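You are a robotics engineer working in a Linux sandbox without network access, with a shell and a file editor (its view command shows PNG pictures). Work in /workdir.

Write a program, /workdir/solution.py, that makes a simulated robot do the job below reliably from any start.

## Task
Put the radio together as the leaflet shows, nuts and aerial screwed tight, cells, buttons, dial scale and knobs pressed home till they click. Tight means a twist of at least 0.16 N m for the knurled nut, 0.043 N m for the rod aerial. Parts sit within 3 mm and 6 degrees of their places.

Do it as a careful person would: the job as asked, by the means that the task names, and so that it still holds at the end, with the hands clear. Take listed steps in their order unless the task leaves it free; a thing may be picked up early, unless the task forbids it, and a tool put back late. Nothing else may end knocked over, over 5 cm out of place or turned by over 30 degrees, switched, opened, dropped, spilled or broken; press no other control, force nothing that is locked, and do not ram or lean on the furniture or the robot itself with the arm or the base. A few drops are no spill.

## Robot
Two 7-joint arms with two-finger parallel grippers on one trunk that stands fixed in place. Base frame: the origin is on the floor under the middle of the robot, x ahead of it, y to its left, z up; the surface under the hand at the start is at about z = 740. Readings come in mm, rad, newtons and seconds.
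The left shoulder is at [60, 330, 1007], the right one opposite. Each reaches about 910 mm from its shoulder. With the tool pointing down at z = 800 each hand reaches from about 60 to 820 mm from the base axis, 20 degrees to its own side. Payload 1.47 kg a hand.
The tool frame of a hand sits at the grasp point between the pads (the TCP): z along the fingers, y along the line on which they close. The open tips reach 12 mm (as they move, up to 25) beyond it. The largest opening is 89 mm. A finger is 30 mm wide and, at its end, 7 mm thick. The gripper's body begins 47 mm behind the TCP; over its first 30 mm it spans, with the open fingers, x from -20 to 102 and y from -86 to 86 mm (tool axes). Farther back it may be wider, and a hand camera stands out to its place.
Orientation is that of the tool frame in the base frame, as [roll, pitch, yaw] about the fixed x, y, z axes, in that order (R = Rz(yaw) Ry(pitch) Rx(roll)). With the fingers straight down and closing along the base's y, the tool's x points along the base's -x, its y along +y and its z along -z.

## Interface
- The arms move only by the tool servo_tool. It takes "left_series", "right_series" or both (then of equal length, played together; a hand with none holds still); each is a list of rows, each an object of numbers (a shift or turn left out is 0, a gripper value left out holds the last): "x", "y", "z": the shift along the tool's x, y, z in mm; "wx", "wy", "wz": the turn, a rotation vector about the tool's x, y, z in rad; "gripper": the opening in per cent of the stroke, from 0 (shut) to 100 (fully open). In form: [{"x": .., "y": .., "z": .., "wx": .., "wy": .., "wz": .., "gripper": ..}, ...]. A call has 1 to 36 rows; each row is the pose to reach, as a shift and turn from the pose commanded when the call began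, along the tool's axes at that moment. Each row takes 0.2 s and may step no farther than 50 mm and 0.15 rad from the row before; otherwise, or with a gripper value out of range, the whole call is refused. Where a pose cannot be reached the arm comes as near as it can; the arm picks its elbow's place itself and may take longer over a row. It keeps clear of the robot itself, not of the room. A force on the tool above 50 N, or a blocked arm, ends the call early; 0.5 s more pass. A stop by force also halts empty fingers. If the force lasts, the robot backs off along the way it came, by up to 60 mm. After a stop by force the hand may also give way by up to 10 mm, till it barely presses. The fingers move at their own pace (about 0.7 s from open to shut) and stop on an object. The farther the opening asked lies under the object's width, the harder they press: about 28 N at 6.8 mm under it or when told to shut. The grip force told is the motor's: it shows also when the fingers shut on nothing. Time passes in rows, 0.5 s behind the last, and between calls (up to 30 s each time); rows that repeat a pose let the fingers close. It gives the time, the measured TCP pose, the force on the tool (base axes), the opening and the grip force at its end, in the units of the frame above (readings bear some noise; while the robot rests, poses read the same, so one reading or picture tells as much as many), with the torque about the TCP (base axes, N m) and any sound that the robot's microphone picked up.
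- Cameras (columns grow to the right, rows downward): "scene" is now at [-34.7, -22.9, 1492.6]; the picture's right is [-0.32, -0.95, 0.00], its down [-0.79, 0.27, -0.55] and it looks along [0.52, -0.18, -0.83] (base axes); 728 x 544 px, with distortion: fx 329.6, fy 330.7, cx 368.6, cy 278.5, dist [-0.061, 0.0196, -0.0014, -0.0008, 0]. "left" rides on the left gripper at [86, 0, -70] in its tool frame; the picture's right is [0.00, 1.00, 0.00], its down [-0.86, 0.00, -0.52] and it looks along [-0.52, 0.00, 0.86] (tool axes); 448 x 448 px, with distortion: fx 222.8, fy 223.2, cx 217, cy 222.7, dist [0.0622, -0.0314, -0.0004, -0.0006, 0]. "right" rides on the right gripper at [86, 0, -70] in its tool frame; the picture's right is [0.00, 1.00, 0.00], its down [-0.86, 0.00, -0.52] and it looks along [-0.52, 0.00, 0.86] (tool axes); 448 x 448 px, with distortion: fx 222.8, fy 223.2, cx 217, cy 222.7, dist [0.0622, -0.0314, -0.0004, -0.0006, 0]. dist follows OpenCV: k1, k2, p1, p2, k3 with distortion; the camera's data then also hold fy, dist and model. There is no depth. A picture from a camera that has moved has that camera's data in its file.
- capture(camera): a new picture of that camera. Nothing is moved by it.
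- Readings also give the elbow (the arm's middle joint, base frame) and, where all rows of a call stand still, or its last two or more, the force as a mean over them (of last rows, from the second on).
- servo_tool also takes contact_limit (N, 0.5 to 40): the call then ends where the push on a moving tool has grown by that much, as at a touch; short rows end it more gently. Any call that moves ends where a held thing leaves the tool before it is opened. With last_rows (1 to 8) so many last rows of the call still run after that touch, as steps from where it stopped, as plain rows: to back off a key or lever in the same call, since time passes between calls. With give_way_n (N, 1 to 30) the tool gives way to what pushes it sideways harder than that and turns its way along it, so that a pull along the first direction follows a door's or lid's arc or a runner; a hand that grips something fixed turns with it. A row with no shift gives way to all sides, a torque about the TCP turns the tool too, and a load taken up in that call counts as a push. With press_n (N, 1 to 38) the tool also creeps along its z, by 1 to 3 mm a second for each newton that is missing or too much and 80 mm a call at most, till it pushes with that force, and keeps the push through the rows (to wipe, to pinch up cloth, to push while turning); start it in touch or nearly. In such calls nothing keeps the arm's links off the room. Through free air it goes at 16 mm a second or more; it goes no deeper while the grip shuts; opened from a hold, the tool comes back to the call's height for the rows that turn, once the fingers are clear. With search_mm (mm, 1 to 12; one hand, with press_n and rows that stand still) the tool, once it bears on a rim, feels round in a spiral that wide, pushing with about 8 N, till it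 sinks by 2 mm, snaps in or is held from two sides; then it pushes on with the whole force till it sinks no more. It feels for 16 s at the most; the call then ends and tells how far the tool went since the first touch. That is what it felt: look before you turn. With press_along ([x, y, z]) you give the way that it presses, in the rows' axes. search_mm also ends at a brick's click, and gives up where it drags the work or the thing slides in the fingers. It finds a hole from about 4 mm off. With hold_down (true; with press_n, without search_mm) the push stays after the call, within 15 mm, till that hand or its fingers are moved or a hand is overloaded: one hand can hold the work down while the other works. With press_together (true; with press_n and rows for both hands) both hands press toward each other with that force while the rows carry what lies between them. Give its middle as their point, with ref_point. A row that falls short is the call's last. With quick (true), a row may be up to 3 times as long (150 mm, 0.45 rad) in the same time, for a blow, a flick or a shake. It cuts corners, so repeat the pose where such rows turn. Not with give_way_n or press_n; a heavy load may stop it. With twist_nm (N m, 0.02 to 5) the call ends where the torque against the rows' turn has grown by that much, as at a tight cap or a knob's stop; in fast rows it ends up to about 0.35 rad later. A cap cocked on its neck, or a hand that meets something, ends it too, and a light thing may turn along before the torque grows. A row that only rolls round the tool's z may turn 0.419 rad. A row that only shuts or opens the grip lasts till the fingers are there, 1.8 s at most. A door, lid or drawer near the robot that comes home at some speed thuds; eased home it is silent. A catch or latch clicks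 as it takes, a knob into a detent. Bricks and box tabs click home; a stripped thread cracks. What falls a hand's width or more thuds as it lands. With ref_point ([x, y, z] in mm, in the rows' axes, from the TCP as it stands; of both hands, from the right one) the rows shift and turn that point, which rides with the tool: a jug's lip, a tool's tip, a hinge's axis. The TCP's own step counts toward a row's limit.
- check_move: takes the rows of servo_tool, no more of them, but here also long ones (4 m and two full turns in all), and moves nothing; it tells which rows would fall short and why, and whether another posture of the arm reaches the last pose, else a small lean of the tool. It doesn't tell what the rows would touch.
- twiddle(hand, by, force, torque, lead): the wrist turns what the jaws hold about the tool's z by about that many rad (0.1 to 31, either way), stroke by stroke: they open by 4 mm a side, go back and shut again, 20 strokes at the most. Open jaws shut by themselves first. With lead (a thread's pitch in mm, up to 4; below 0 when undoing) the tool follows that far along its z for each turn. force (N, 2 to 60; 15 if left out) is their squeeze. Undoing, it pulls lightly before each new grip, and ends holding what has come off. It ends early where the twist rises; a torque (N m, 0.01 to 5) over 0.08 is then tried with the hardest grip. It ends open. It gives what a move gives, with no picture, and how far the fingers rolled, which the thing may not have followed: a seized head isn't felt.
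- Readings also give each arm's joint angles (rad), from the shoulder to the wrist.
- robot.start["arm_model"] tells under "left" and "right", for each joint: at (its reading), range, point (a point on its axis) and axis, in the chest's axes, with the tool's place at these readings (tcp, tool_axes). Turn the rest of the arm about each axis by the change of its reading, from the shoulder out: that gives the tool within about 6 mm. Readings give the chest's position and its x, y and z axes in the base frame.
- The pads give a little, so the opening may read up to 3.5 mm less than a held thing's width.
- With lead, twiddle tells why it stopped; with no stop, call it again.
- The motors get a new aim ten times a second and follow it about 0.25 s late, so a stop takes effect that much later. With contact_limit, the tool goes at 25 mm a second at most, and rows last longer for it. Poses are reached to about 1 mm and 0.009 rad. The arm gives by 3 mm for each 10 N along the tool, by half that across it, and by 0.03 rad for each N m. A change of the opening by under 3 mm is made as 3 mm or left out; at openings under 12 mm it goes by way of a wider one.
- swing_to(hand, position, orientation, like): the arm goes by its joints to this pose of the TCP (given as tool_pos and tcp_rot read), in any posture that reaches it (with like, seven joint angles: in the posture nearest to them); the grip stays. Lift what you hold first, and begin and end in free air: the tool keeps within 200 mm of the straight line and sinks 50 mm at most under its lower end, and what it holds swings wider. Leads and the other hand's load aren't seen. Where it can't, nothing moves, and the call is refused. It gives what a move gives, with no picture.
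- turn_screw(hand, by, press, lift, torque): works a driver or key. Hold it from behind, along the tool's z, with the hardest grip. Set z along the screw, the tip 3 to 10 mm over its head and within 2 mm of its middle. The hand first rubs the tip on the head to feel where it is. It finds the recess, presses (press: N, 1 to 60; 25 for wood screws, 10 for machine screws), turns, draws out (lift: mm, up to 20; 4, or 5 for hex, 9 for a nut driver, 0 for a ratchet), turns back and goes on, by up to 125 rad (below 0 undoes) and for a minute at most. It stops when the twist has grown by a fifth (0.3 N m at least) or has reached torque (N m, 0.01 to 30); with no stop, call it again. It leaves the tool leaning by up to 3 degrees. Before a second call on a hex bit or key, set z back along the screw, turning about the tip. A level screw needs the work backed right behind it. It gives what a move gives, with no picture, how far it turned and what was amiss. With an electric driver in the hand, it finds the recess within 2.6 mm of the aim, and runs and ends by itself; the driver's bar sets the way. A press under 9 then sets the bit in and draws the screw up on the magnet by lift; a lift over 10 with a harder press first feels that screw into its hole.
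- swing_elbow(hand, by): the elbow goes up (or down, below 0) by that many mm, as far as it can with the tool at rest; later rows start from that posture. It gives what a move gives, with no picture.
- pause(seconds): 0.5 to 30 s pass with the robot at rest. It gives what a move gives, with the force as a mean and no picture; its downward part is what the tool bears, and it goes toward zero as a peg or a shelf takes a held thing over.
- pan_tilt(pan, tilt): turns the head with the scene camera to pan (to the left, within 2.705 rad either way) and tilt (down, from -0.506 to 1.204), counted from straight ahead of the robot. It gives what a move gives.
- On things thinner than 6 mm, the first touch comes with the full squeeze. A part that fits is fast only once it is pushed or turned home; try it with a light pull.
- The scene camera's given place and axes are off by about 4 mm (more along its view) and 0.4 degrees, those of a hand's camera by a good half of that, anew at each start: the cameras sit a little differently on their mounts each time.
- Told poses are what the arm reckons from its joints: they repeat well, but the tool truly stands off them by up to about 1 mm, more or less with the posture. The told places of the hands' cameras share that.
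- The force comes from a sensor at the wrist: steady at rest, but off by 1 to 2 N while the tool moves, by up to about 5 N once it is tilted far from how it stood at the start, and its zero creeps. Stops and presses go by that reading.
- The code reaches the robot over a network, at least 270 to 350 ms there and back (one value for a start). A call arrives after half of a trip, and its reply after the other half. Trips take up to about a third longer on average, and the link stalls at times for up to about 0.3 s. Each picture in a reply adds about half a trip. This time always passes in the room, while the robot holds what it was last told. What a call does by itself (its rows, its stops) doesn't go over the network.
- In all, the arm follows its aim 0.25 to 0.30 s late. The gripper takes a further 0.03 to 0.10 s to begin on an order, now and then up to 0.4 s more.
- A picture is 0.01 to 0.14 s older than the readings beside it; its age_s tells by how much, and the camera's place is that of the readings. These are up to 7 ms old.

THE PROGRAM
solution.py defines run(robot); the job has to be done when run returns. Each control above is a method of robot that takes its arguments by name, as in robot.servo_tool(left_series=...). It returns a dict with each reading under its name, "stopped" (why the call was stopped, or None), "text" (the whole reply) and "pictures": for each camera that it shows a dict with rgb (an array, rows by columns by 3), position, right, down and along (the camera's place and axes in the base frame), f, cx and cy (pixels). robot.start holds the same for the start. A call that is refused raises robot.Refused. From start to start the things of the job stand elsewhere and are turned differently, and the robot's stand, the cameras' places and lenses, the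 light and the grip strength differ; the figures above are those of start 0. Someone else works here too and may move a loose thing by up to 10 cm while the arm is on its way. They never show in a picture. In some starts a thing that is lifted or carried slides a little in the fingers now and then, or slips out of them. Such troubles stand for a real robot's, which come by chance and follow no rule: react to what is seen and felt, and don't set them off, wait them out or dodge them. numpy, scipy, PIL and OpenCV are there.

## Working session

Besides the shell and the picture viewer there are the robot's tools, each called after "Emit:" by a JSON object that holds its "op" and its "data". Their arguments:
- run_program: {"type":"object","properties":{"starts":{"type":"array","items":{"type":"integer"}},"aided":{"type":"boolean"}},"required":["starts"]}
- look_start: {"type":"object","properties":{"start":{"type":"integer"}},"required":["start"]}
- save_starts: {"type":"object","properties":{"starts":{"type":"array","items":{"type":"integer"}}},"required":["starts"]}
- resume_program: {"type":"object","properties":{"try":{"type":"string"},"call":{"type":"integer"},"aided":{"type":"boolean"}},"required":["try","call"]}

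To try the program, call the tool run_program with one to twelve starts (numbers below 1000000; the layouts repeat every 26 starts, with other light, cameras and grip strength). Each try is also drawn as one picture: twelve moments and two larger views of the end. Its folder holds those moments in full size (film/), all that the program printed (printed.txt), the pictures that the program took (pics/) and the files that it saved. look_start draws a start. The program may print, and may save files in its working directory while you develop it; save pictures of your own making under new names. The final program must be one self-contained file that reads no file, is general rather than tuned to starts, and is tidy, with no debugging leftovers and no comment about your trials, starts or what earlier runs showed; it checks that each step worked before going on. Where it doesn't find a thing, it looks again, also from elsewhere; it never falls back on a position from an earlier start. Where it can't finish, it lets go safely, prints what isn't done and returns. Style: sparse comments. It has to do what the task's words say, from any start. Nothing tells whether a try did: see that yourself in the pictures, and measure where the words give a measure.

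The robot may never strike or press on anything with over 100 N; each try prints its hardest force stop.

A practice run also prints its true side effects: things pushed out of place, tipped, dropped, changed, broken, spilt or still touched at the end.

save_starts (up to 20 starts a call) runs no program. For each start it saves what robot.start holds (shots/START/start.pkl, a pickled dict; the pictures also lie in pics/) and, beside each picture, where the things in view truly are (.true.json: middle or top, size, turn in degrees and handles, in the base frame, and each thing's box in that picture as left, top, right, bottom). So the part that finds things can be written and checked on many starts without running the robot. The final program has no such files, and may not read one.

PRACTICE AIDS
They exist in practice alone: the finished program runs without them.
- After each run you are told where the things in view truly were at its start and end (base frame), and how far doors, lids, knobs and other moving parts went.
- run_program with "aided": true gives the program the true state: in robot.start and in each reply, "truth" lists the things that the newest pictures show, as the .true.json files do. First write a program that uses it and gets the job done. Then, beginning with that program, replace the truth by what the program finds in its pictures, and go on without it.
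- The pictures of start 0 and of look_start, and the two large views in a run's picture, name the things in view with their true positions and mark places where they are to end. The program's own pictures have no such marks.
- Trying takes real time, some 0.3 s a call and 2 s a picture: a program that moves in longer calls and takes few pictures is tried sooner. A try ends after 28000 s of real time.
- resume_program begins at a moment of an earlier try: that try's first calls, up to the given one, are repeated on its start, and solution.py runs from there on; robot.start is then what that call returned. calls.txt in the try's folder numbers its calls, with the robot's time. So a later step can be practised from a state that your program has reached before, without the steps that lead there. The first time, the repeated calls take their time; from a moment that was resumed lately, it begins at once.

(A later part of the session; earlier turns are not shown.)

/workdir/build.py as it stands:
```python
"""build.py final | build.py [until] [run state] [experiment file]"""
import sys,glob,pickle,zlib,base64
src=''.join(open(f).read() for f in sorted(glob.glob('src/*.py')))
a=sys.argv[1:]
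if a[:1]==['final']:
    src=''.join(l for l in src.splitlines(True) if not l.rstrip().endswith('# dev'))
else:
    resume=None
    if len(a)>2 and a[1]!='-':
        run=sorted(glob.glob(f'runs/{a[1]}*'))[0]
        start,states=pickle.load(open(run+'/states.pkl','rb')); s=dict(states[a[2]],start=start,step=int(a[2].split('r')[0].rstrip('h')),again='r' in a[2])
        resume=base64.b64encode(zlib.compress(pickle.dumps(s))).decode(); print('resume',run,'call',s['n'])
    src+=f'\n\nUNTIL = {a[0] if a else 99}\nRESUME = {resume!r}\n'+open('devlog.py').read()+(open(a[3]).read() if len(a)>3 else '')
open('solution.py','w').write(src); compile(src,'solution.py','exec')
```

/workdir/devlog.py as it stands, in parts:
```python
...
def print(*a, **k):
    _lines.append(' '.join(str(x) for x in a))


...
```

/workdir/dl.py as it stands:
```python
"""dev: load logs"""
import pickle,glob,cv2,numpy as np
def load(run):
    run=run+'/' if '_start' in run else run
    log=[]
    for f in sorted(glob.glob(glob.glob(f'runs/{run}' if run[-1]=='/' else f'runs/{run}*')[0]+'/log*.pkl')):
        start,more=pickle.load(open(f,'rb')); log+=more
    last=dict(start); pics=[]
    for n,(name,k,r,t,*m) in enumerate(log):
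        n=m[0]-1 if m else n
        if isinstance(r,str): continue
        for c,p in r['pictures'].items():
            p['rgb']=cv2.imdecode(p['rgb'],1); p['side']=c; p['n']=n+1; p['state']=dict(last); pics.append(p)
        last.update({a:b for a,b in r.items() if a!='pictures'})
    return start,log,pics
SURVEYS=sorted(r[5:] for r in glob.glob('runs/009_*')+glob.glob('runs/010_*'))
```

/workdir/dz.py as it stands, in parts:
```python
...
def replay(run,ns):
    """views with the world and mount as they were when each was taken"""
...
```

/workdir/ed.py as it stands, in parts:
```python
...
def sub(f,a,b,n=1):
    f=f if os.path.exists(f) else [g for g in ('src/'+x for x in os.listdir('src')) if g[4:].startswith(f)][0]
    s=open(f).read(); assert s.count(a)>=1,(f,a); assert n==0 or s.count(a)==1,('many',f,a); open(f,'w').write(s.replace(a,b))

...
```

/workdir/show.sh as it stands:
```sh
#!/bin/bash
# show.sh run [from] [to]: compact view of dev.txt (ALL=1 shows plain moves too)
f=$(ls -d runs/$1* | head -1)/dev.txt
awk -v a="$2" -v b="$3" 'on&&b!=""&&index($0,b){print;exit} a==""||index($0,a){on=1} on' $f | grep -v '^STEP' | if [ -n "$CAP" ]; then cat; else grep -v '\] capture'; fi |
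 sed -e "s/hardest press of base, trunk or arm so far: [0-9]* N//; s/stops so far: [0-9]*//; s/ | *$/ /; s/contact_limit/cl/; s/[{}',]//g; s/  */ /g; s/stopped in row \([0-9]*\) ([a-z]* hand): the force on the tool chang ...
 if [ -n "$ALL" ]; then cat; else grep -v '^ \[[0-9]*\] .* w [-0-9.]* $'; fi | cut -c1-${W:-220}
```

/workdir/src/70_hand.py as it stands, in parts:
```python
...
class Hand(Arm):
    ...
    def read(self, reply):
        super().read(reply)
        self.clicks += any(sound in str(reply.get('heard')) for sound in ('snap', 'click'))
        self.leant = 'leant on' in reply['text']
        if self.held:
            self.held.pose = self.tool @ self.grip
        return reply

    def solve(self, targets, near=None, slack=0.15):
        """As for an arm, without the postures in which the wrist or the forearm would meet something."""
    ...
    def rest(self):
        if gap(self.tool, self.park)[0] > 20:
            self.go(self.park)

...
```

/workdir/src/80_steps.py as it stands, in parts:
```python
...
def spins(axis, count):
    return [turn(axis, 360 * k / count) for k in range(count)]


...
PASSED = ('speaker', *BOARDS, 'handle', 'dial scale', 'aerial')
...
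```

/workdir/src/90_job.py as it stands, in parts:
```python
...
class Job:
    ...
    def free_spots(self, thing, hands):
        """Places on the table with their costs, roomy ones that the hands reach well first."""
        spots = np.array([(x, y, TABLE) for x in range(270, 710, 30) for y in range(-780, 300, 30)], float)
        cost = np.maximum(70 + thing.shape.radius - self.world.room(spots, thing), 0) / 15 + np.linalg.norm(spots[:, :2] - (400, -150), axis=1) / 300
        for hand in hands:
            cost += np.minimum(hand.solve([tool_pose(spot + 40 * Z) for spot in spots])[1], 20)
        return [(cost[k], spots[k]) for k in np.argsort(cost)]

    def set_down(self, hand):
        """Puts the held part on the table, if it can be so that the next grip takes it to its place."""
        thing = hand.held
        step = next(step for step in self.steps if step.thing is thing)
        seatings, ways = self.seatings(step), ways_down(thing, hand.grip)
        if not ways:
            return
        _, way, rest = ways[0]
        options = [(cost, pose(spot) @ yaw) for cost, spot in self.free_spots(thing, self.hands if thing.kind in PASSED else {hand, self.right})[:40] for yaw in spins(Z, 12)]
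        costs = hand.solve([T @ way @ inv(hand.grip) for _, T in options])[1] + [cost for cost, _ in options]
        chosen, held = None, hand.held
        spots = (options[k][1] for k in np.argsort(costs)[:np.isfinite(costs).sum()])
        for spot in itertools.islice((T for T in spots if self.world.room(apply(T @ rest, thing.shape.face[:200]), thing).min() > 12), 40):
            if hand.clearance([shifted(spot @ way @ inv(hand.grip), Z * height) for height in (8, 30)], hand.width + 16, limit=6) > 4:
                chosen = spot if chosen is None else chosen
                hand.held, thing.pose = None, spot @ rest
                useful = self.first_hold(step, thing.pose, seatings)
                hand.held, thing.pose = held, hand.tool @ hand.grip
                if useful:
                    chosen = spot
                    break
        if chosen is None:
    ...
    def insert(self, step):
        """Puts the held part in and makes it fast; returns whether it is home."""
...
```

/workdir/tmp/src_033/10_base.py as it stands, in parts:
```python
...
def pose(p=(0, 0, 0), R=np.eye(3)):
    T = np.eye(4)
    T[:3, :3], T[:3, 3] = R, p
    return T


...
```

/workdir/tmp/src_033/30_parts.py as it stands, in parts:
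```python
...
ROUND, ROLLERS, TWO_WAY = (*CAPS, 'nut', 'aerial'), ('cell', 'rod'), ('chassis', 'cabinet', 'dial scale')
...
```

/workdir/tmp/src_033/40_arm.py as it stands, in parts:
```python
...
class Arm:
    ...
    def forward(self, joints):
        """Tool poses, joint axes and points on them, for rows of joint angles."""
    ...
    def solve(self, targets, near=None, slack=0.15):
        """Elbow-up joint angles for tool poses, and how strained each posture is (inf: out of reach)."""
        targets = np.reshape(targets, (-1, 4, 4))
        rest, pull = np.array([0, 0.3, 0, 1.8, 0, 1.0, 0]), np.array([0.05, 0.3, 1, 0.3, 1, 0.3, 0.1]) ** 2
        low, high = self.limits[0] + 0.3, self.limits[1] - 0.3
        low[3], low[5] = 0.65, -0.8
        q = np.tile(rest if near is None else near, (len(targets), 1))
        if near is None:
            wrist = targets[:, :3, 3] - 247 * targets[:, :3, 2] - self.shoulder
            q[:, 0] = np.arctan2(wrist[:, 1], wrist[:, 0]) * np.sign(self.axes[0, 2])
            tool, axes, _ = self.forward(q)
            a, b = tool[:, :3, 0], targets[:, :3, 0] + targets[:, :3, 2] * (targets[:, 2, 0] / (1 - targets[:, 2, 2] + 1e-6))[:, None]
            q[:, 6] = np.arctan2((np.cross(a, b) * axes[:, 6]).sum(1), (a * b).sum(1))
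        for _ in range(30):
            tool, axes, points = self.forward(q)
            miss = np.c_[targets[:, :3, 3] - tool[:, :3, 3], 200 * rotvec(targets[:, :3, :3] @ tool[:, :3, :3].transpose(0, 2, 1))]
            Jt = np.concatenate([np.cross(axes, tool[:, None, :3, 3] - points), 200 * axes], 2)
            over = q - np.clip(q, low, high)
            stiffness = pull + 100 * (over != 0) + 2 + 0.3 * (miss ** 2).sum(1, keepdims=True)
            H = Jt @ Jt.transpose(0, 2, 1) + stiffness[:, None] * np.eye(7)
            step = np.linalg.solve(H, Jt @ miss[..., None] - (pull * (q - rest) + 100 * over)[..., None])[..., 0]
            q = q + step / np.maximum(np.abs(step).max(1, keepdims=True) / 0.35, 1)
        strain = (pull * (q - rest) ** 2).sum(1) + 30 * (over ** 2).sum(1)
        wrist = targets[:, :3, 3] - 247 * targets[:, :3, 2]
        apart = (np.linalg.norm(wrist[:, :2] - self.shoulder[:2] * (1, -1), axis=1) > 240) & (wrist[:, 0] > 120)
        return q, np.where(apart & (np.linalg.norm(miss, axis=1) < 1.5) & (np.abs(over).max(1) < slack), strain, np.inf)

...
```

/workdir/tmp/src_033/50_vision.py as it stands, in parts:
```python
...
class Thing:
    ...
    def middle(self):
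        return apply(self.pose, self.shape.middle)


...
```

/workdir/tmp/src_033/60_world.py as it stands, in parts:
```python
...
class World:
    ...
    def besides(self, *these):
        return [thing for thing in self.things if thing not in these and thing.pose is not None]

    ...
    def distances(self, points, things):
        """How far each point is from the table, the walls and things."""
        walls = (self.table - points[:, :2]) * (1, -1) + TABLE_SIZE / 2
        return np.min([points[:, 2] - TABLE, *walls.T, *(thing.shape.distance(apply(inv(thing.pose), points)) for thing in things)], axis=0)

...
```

View /workdir/runs/034_start7/film.png

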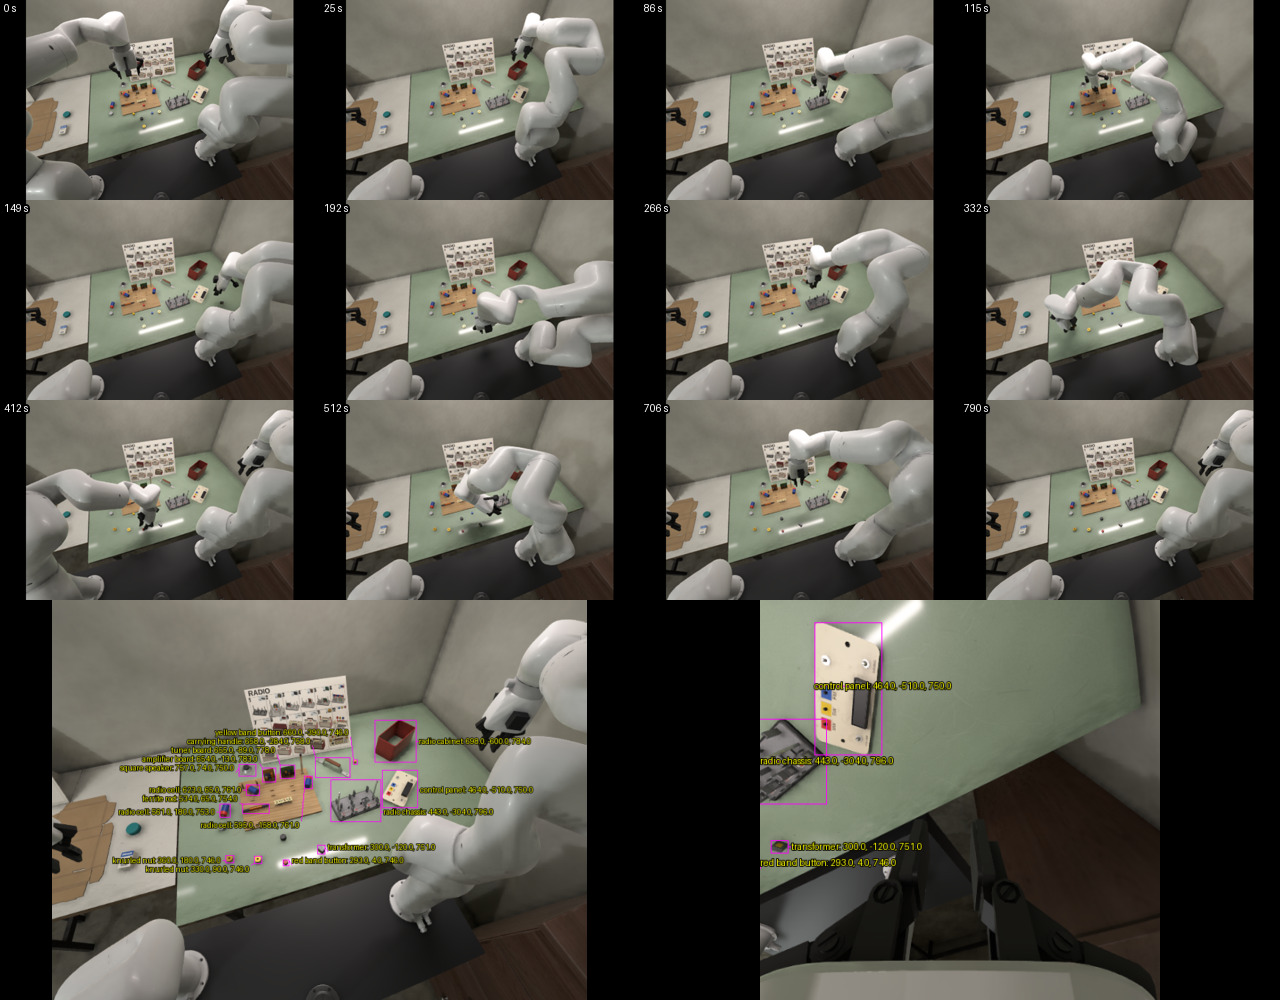

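```bash
cd /workdir && grep -B4 -A6 UNFREE runs/034_start10/dev.txt | cut -c1-150; grep -A14 "=== blue" runs/034_start7/dev.txt | tail -1;  ALL=1 W=120 ./show.sh 034_start7 "=== blue" | sed -n '9,22p'
```

```text
    [110] 237.5 servo r 6 {'contact_limit': 4}  [433.6, -600.4, 795.6] F [-0.7, -0.6, -1.7] w 21.1 the right forearm leant on something, up to 45 N | 
    [111] 239.0 servo r 2  g31 [433.7, -600.3, 795.7] F [-0.7, -0.6, -1.4] w 31.6 hardest press of base, trunk or arm so far: 41 N | stops so far: 1
    [112] 240.3 servo r 2   [431.5, -599.7, 828.3] F [-0.8, -0.6, -1.3] w 31.6 hardest press of base, trunk or arm so far: 41 N | stops so far: 1
  DROP
  UNFREE
    [113] 243.2 servo r 8   [431.2, -599.7, 1080.3] F [-0.7, -0.5, -1.5] w 31.6 hardest press of base, trunk or arm so far: 41 N | stops so far: 1
    [114] 248.2 swing r    [461.2, -603.6, 1080.1] F [0.0, 0.1, -0.1] w 31.6 hardest press of base, trunk or arm so far: 41 N | stops so far: 1
    [115] 250.1 servo r 5   [461.6, -603.3, 923.3] F [0.2, 0.5, -0.1] w 31.6 hardest press of base, trunk or arm so far: 41 N | stops so far: 1
    [116] capture right
  locate nut True 0.68 [ 463.48 -605.42  746.55] moved [ 7.45 -5.03 -3.45] tilt 0.0 
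    [117] 252.4 servo r 1  g40 [461.5, -603.2, 923.2] F [-0.1, 0.1, -0.3] w 39.6 hardest press of base, trunk or arm so far: 41 N | stops so far: 1
    [359] 684.7 swing r    [290.9, -224.0, 870.6] F [0.2, -0.6, -1.0] w 15.9 
 [355] 675.5 servo r 6 cl: 5 [406.4 -93.0 769.9] F [0.6 -0.4 0.2] w 34.8 
 [356] 677.2 servo r 2 g0 [406.5 -92.9 770.2] F [0.8 -0.6 0.6] w 15.9 
 [357] 678.7 servo r 3 [405.9 -93.5 810.1] F [0.8 -0.3 0.0] w 15.9 
 [358] 680.2 servo r 2 [405.4 -94.3 870.6] F [0.4 -0.5 -0.1] w 15.9 
 [359] 684.7 swing r [290.9 -224.0 870.6] F [0.2 -0.6 -1.0] w 15.9 
 [360] 686.0 servo r 2 [290.9 -224.1 807.9] F [0.2 -0.3 -0.7] w 15.9 
 [361] 688.1 servo r 6 cl: 4 [290.8 -224.3 778.8] F [0.5 -0.9 -0.7] w 15.9 
 [362] 689.5 servo r 2 g26 [290.8 -224.3 778.7] F [0.6 -0.9 -0.8] w 25.9 
 [363] 690.8 servo r 2 [290.8 -224.8 828.0] F [0.7 -1.2 -0.7] w 25.9 
 DROP
 [364] 692.1 servo r 2 [290.5 -224.9 870.5] F [0.7 -0.6 -0.8] w 25.9 
 [365] 694.0 swing r [336.7 -185.9 909.4] F [0.7 -0.6 -0.2] w 25.9 heard: thud thud
 locate blue button False
 [367] 696.8 swing r [302.5 -251.3 923.2] F [0.7 -0.5 0.0] w 25.9 
```

```bash
cd /workdir && cat > q2.py <<'EOF'
from dz import *
run='034_start10'
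start,log,pics=dl.load(run)
w,arms,vs=replay(run,(116,)); h=arms['right']
for l in log:
    if l[4] in (107,108,109,110):
        h.read(l[2]); T,ax,pts=h.forward(h.joints[None]); print(l[4],l[0],h.joints,l[1].get('like') and np.array(l[1]['like']),'elbow',l[2]['right_elbow'],'\n wrist',pts[0,5],'forearm axis',ax[0,4],'j6 axis',ax[0,5],'tool z',h.tool[:3,2])
        print(' dist',[w.distances((pts[:,5]-ax[:,4]*b),w.besides()).round() for b in (0,40,80,120,160,200,240)])
print(h.solve(h.tool)); print([(t.kind,t.middle.round()) for t in w.besides() if t.middle[1]<-250])
EOF
python3 q2.py
```

```text
107 servo_tool [-2.29  0.97  1.14  2.71 -0.71 -0.37 -0.8 ] None elbow [-73.0, -553.1, 1153.9] 
 wrist [ 192.18 -544.57  923.03] forearm axis [ 0.72  0.24 -0.65] j6 axis [0.33 0.71 0.62] tool z [ 0.89 -0.01 -0.46]
 dist [array([173.]), array([198.]), array([222.]), array([246.]), array([270.]), array([294.]), array([320.])]
108 servo_tool [-2.36  1.05  1.16  2.72 -0.76 -0.34 -0.8 ] None elbow [-94.0, -550.0, 1135.1] 
 wrist [ 184.61 -544.15  921.34] forearm axis [ 0.77  0.24 -0.6 ] j6 axis [0.3  0.7  0.65] tool z [ 0.91 -0.   -0.41]
 dist [array([172.]), array([195.]), array([219.]), array([244.]), array([268.]), array([292.]), array([316.])]
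109 servo_tool [-2.22  1.16  0.94  2.66 -0.8  -0.44 -0.92] None elbow [-75.9, -580.0, 1095.0] 
 wrist [ 186.81 -538.19  865.59] forearm axis [ 0.72  0.33 -0.6 ] j6 axis [0.33 0.6  0.73] tool z [ 0.91 -0.01 -0.41]
 dist [array([120.]), array([147.]), array([174.]), array([198.]), array([222.]), array([246.]), array([271.])]
110 servo_tool [-2.17  1.17  0.89  2.62 -0.86 -0.46 -0.9 ] None elbow [-65.0, -587.2, 1091.0] 
 wrist [ 188.27 -541.44  852.07] forearm axis [ 0.7   0.34 -0.63] j6 axis [0.32 0.64 0.7 ] tool z [ 0.91 -0.   -0.41]
 dist [array([112.]), array([137.]), array([162.]), array([188.]), array([213.]), array([238.]), array([263.])]
(array([[-0.33,  0.36, -0.61,  2.58,  2.11,  1.17, -2.8 ]]), array([5.03]))
[('cabinet', array([ 667., -555.,  784.])), ('panel', array([ 315., -373.,  750.])), ('chassis', array([ 539., -283.,  797.])), ('handle', array([ 652., -296.,  758.])), ('nut', array([ 456., -600.,  786.]))]
```

View /workdir/runs/034_start10/film.png

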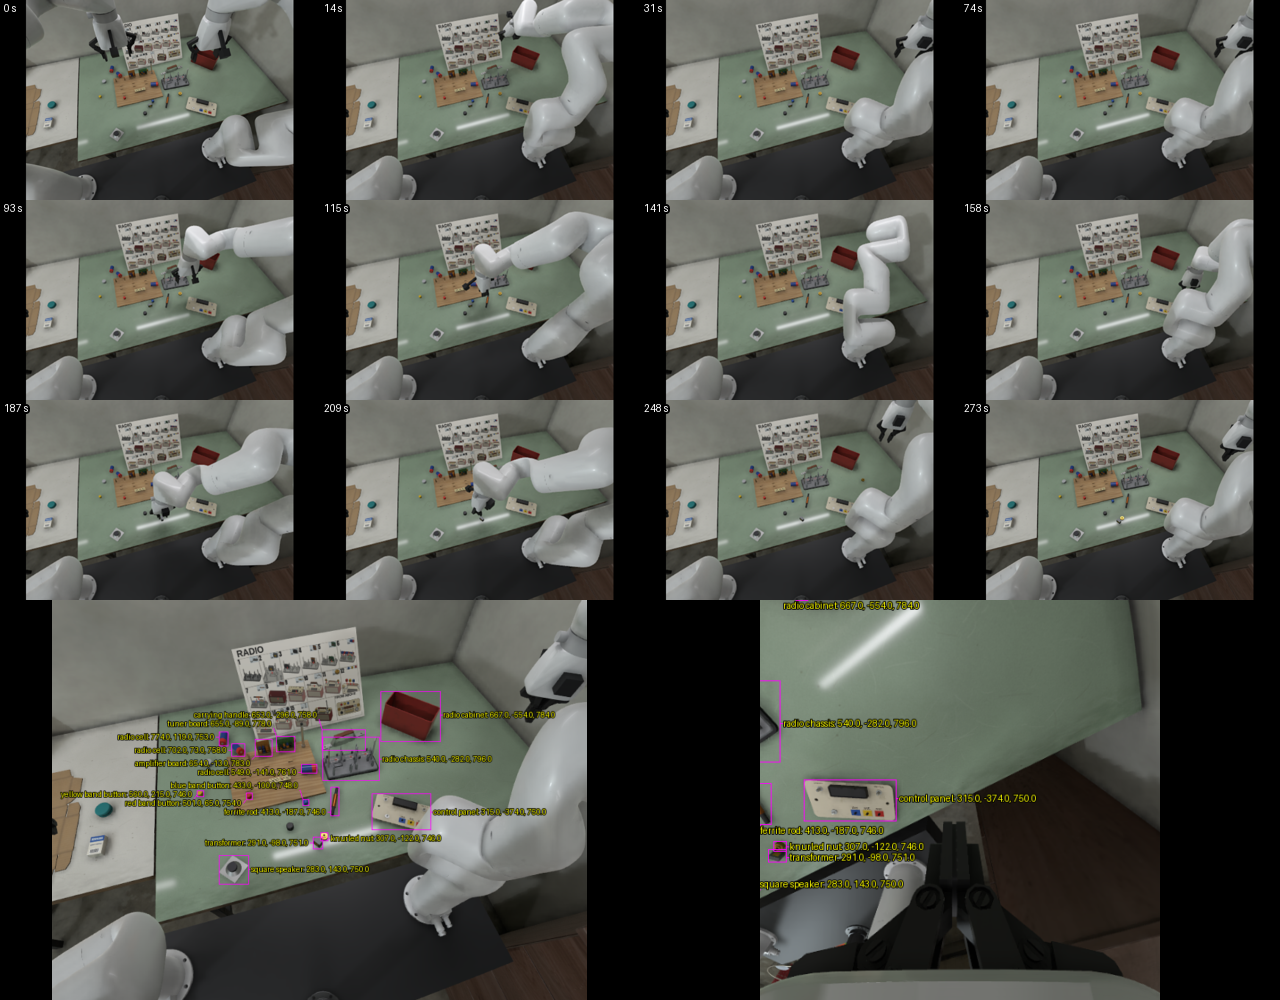

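```bash
cd /workdir && grep -H leant runs/*/dev.txt | cut -c1-220
```

```text
runs/024_start0/dev.txt:    [687] 1457.8 servo r 28   [192.4, -289.5, 839.5] F [1.5, 1.3, -0.5] w 68.0 the right upper arm leant on something, up to 19 N | stops so far: 1 | stopped in row 6 (right hand): the arm was blo
runs/028_start17/dev.txt:    [938] 1634.8 servo r 8   [655.0, -249.0, 810.8] F [0.1, 1.2, -0.7] w 33.5 the right forearm leant on something, up to 26 N | stops so far: 1 | stopped in row 8 (right hand): the arm was block
runs/028_start17/dev.txt:    [939] 1637.0 servo r 6   [654.8, -249.5, 1019.0] F [-0.1, 1.3, -0.7] w 33.5 the right forearm leant on something, up to 9 N | stops so far: 1
runs/028_start19/dev.txt:    [580] 1043.0 servo r 3   [748.3, -277.7, 815.5] F [-1.4, -0.3, 0.8] w 40.0 the right forearm leant on something, up to 16 N
runs/028_start19/dev.txt:    [582] 1045.0 servo r 2   [746.9, -275.3, 864.9] F [-1.7, -0.3, 0.7] w 40.0 the right forearm leant on something, up to 17 N
runs/028_start19/dev.txt:    [598] 1072.6 servo r 2   [746.5, -275.9, 869.4] F [-1.5, -0.2, 0.5] w 40.0 the right wrist leant on something, up to 5 N
runs/028_start19/dev.txt:    [612] 1098.8 servo r 3   [744.5, -283.2, 814.3] F [-1.5, -0.4, 0.9] w 40.0 the right forearm leant on something, up to 15 N | stops so far: 1 | stopped in row 3 (right hand): the arm was bloc
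runs/028_start19/dev.txt:    [627] 1126.1 servo r 3   [749.7, -279.7, 815.1] F [-1.5, -0.4, 0.8] w 40.0 the right forearm leant on something, up to 16 N | stops so far: 1
runs/028_start19/dev.txt:    [629] 1128.3 servo r 2   [746.7, -277.7, 865.1] F [-1.3, -0.2, 0.8] w 40.0 the right forearm leant on something, up to 17 N | stops so far: 1
runs/028_start19/dev.txt:    [643] 1154.6 servo r 3   [747.7, -278.1, 811.6] F [-1.4, -0.4, 1.0] w 40.0 the right forearm leant on something, up to 6 N | stops so far: 1
runs/028_start19/dev.txt:    [645] 1156.8 servo r 2   [747.4, -278.4, 869.6] F [-1.4, -0.3, 0.7] w 40.0 the right forearm leant on something, up to 7 N | stops so far: 1
runs/028_start19/dev.txt:    [703] 1253.8 servo r 3   [746.5, -279.4, 810.5] F [-1.2, -0.1, 0.6] w 40.0 the right forearm leant on something, up to 5 N | stops so far: 1
runs/028_start19/dev.txt:    [705] 1256.6 servo r 2   [747.3, -279.4, 870.2] F [-1.3, -0.4, 0.8] w 40.0 the right forearm leant on something, up to 5 N | stops so far: 1
runs/028_start19/dev.txt:    [779] 1394.2 servo r 2   [747.8, -279.2, 869.7] F [-1.6, -0.2, 0.6] w 40.0 the right forearm leant on something, up to 7 N | stops so far: 1
runs/028_start23/dev.txt:    [789] 1371.4 servo r 1  g40 [742.7, -453.7, 813.6] F [0.4, -0.4, 0.2] w 39.7 the right wrist leant on something, up to 46 N | hardest press of base, trunk or arm so far: 46 N
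runs/028_start23/dev.txt:    [790] 1372.6 servo r 9 {'contact_limit': 5}  [745.2, -453.9, 814.2] F [0.5, -0.6, 0.3] w 39.7 the right wrist leant on something, up to 57 N | hardest press of base, trunk or arm so far: 56 N
runs/028_start23/dev.txt:    [791] 1374.3 servo r 10 {'contact_limit': 5}  [748.9, -454.1, 818.8] F [0.5, -0.5, -0.1] w 39.7 the right wrist leant on something, up to 57 N | hardest press of base, trunk or arm so far: 56
runs/028_start23/dev.txt:    [792] 1375.4 servo r 1   [745.7, -454.4, 816.2] F [0.6, -0.5, 0.3] w 39.7 the right wrist leant on something, up to 44 N | hardest press of base, trunk or arm so far: 56 N | stops so far: 2
runs/028_start23/dev.txt:    [793] 1376.7 servo r 2   [739.3, -453.1, 850.1] F [0.5, -0.6, 0.3] w 39.7 the right wrist leant on something, up to 44 N | hardest press of base, trunk or arm so far: 56 N | stops so far: 2
runs/028_start23/dev.txt:    [801] 1387.0 servo r 1  g40 [740.4, -453.5, 806.9] F [0.6, -0.5, 0.3] w 39.7 the right wrist leant on something, up to 27 N | hardest press of base, trunk or arm so far: 56 N | stops so far: 
runs/028_start23/dev.txt:    [802] 1389.3 servo r 8 {'contact_limit': 5}  [740.7, -454.4, 819.3] F [0.5, -0.5, 0.2] w 39.7 the right wrist leant on something, up to 59 N | hardest press of base, trunk or arm so far: 57 N
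runs/028_start23/dev.txt:    [803] 1391.7 servo r 11 {'contact_limit': 5}  [747.1, -456.0, 810.4] F [0.3, -0.5, 0.4] w 39.7 the right wrist leant on something, up to 58 N | hardest press of base, trunk or arm so far: 57 
runs/028_start23/dev.txt:    [804] 1393.5 servo r 9 {'contact_limit': 5}  [751.7, -456.4, 814.4] F [0.4, -0.4, 0.5] w 39.7 the right wrist leant on something, up to 55 N | hardest press of base, trunk or arm so far: 57 N
runs/028_start23/dev.txt:    [805] 1394.5 servo r 1   [737.3, -455.7, 799.1] F [2.6, -2.5, 5.0] w 39.7 the right wrist leant on something, up to 13 N | hardest press of base, trunk or arm so far: 57 N | stops so far: 5
runs/028_start23/dev.txt:    [814] 1406.3 servo r 1  g40 [737.8, -454.5, 801.0] F [0.6, -1.2, 0.8] w 39.7 the right wrist leant on something, up to 14 N | hardest press of base, trunk or arm so far: 57 N | stops so far: 
runs/028_start23/dev.txt:    [815] 1407.9 servo r 7 {'contact_limit': 5}  [745.0, -454.6, 806.9] F [0.0, -0.7, -0.1] w 39.7 the right wrist leant on something, up to 57 N | hardest press of base, trunk or arm so far: 57 
runs/028_start23/dev.txt:    [816] 1410.5 servo r 8 {'contact_limit': 5}  [745.7, -456.3, 822.3] F [0.2, -0.3, 0.0] w 39.7 the right wrist leant on something, up to 56 N | hardest press of base, trunk or arm so far: 57 N
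runs/028_start23/dev.txt:    [836] 1444.0 servo r 7 {'contact_limit': 5}  [748.3, -456.8, 805.5] F [0.1, -0.5, -0.1] w 39.7 the right wrist leant on something, up to 56 N | hardest press of base, trunk or arm so far: 57 
runs/028_start23/dev.txt:    [837] 1445.1 servo r 1   [736.8, -455.3, 797.8] F [2.8, -1.8, 1.4] w 39.7 the right wrist leant on something, up to 9 N | hardest press of base, trunk or arm so far: 57 N | stops so far: 8
runs/028_start23/dev.txt:    [838] 1447.5 servo r 3   [737.3, -455.9, 897.0] F [0.5, -0.6, 0.5] w 39.7 the right wrist leant on something, up to 11 N | hardest press of base, trunk or arm so far: 57 N | stops so far: 8
runs/034_start10/dev.txt:    [110] 237.5 servo r 6 {'contact_limit': 4}  [433.6, -600.4, 795.6] F [-0.7, -0.6, -1.7] w 21.1 the right forearm leant on something, up to 45 N | hardest press of base, trunk or arm so far: 4
```

```bash
cd /workdir && cat > tmp/e.py <<'EOF'
import sys; sys.path.insert(0,'/workdir')
from ed import *
sub('src/40_arm.py', """        apart = (np.linalg.norm(wrist[:, :2] - self.shoulder[:2] * (1, -1), axis=1) > 240) & (wrist[:, 0] > 120)
""", """        own, opposite = (np.linalg.norm(wrist[:, :2] - self.shoulder[:2] * (1, side), axis=1) for side in (1, -1))
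        apart = (opposite > 240) & (wrist[:, 0] > 120) & ((own > 280) | (wrist[:, 2] > 930))
""")
sub('src/90_job.py', """        options = [(cost, pose(spot) @ yaw) for cost, spot in self.free_spots(thing, self.hands if thing.kind in PASSED else {hand, self.right})[:40] for yaw in spins(Z, 12)]
        costs = hand.solve([T @ way @ inv(hand.grip) for _, T in options])[1] + [cost for cost, _ in options]
""", """        options = [(cost, pose(spot) @ yaw) for cost, spot in self.free_spots(thing, self.hands if thing.kind in PASSED else {hand, self.right})[:40] for yaw in spins(Z, 12)]
        costs = hand.solve([T @ way @ inv(hand.grip) for _, T in options])[1] + [cost for cost, _ in options]
        if thing.kind in ROLLERS or thing.kind in ROUND and abs(rest[2, 2]) < 0.5:
            # It is not to roll toward the table's near edge.
            costs += [3 * abs((T @ rest)[0, 1]) for _, T in options]
""")
EOF
python3 tmp/e.py; python3 build.py 14 033_start32 13r1
```

```text
resume runs/033_start32 call 507
```

Emit:
{"op": "resume_program", "data": {"try": "033_start32", "call": 507, "aided": true}}

```text
start 32: the program ran to its end; ended at 1327 s after 76 calls; force stops 0; side effects: none; picture: runs/035_start32/film.png
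truly, at the start (base frame, mm): radio chassis middle [537.0, -304.0, 796.0], turned -84.0 degrees; transformer middle [765.0, 36.0, 751.0], turned 123.0 degrees; square speaker middle [591.0, -129.0, 761.0], turned -171.0 degrees; amplifier board middle [654.0, -13.0, 783.0], turned -90.0 degrees; tuner board middle [655.0, -89.0, 778.0], turned -90.0 degrees; ferrite rod middle [411.0, -3.0, 749.0], turned 30.0 degrees; radio cabinet middle [722.0, -603.0, 784.0], turned 86.0 degrees; control panel middle [466.0, -537.0, 750.0], turned 15.0 degrees; carrying handle middle [664.0, -340.0, 758.0], turned 73.0 degrees; radio cell middle [828.0, 43.0, 753.0], turned -83.0 degrees; radio cell middle [421.0, 170.0, 753.0], turned -74.0 degrees; radio cell middle [393.0, 62.0, 753.0], turned 172.0 degrees; knurled nut middle [586.0, -42.0, 754.0], turned 101.0 degrees; knurled nut middle [324.0, -200.0, 746.0], turned -97.0 degrees; red band button middle [658.0, 185.0, 746.0], turned -40.0 degrees; yellow band button middle [481.0, -128.0, 754.0], turned 13.0 degrees
truly, at the end (base frame, mm): radio chassis middle [535.0, -299.0, 796.0], turned -86.0 degrees; radio cabinet middle [535.0, -299.0, 790.0], turned -86.0 degrees; control panel middle [535.0, -299.0, 839.0], turned -86.0 degrees; carrying handle middle [535.0, -299.0, 856.0], turned 94.0 degrees; knurled nut middle [540.0, -374.0, 848.0], turned 68.0 degrees; knurled nut middle [530.0, -224.0, 848.0], turned -148.0 degrees; red band button middle [560.0, -243.0, 845.0], turned -44.0 degrees; yellow band button middle [479.0, -128.0, 754.0], turned 13.0 degrees; blue band button middle [451.0, -328.0, 746.0], turned -28.0 degrees; volume knob middle [549.0, 156.0, 748.0], turned -177.0 degrees; tuning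 knob middle [396.0, -303.0, 748.0], turned -179.0 degrees; dial scale middle [532.0, -41.0, 758.0], turned -90.0 degrees; rod aerial middle [655.0, -149.0, 802.0], turned -90.0 degrees; radio parts board middle [568.0, -27.0, 757.0], turned -90.0 degrees; leaflet middle [872.0, -242.0, 873.0], turned -89.0 degrees; battery carton middle [455.0, 518.0, 748.0], turned -95.0 degrees
1 done;  ; real 174 cpu 6 MB 147 calls 583 in calls 168
```

```bash
cd /workdir; ALL=1 W=130 ./show.sh 035_start32 | head -36
```

```text
 [508] 1190.1 servo l 3 [359.6 -149.6 869.4] F [1.0 -0.5 -0.2] w 0.0 
 [509] 1192.0 swing l [466.0 200.3 1013.3] F [0.8 -0.4 0.2] w 0.0 
 [510] 1193.8 swing l [299.8 430.3 1060.1] F [1.1 -0.3 0.3] w 0.0 
 [511] 1197.2 swing r [365.8 -147.2 923.1] F [-0.2 0.1 0.1] w 26.4 
 locate red button False
 [513] 1200.7 swing r [357.4 -145.0 923.2] F [-0.1 0.6 0.1] w 26.4 
 locate red button False
 [515] 1206.1 swing r [363.7 -156.5 923.2] F [-0.2 0.6 0.3] w 26.4 
 locate red button False
 shake out
 [517] 1211.2 swing r [330.3 -639.3 1059.6] F [0.1 0.4 0.1] w 26.4 
 [518] 1213.9 swing l [465.8 201.1 1013.2] F [0.8 -0.5 0.1] w 0.0 
 [519] 1216.5 swing l [360.6 -149.4 870.3] F [0.8 -0.4 0.2] w 0.0 
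 tight [7. 7. 7. 7. 7. 7. 6. -4. -1.]
 [520] 1218.6 servo l 2 [360.2 -149.3 812.5] F [0.7 -0.2 0.0] w 0.0 
 [521] 1220.2 servo l 4 cl: 6 [360.2 -150.3 792.6] F [1.1 -0.4 0.2] w 0.0 
 [522] 1222.1 servo l 5 cl: 3 [360.2 -149.7 768.1] F [0.9 -0.4 0.2] w 0.0 
 [523] 1223.6 servo l 2 g20 [360.2 -149.7 768.4] F [0.9 -0.4 0.1] w 20.0 
 [524] 1225.1 servo l 2 g40 [360.1 -149.8 768.4] F [0.8 -0.4 0.2] w 40.0 
 [525] 1226.5 servo l 2 [360.1 -150.0 818.4] F [0.8 -0.3 0.0] w 40.0 
 [526] 1227.9 servo l 2 [360.5 -149.3 869.3] F [0.8 -0.4 -0.1] w 40.0 
 [527] 1230.5 swing l [465.3 198.8 1013.4] F [0.7 -0.3 0.1] w 40.0 
 [528] 1233.2 swing l [300.6 429.5 1059.5] F [0.8 -0.4 0.2] w 40.0 
 [529] 1236.5 swing r [365.7 -147.1 923.4] F [0.1 0.5 -0.1] w 26.4 
 locate red button True 0.61 [328.94 -137.67 747.81] moved [-31.06 12.33 -2.19] tilt 90.0 
=== 13 red button at call 530
 fetch red button 
 [531] 1239.7 servo l 1 g34 [299.9 430.2 1059.4] F [0.9 -0.4 0.0] w 33.9 
 [532] 1243.1 swing r [331.0 -639.1 1060.2] F [-0.1 0.5 -0.1] w 26.4 
 [533] 1245.7 swing l [443.9 225.8 999.6] F [1.0 -0.6 0.1] w 33.9 
 [534] 1248.3 swing l [367.8 -77.7 870.8] F [1.0 -0.7 0.0] w 33.9 
 [535] 1250.2 servo l 1 [365.8 -78.7 840.7] F [0.8 -0.4 0.2] w 33.9 
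 [537] 1252.2 servo l 3 [326.4 -142.0 815.4] F [1.1 -0.6 0.0] w 33.9 
 locate red button True 0.67 [329.18 -136.58 747.81] moved [0.24 1.08 0.] tilt 90.0 
 [539] 1254.9 servo l 1 g34 [323.5 -144.7 795.8] F [1.0 -0.5 0.2] w 33.9 
 [540] 1257.0 servo l 6 cl: 5 [324.0 -144.7 767.3] F [0.8 -0.3 0.2] w 33.9 
```

```bash
cd /workdir && python3 build.py && cp -r src tmp/src_036
```

```text
(no output)
```

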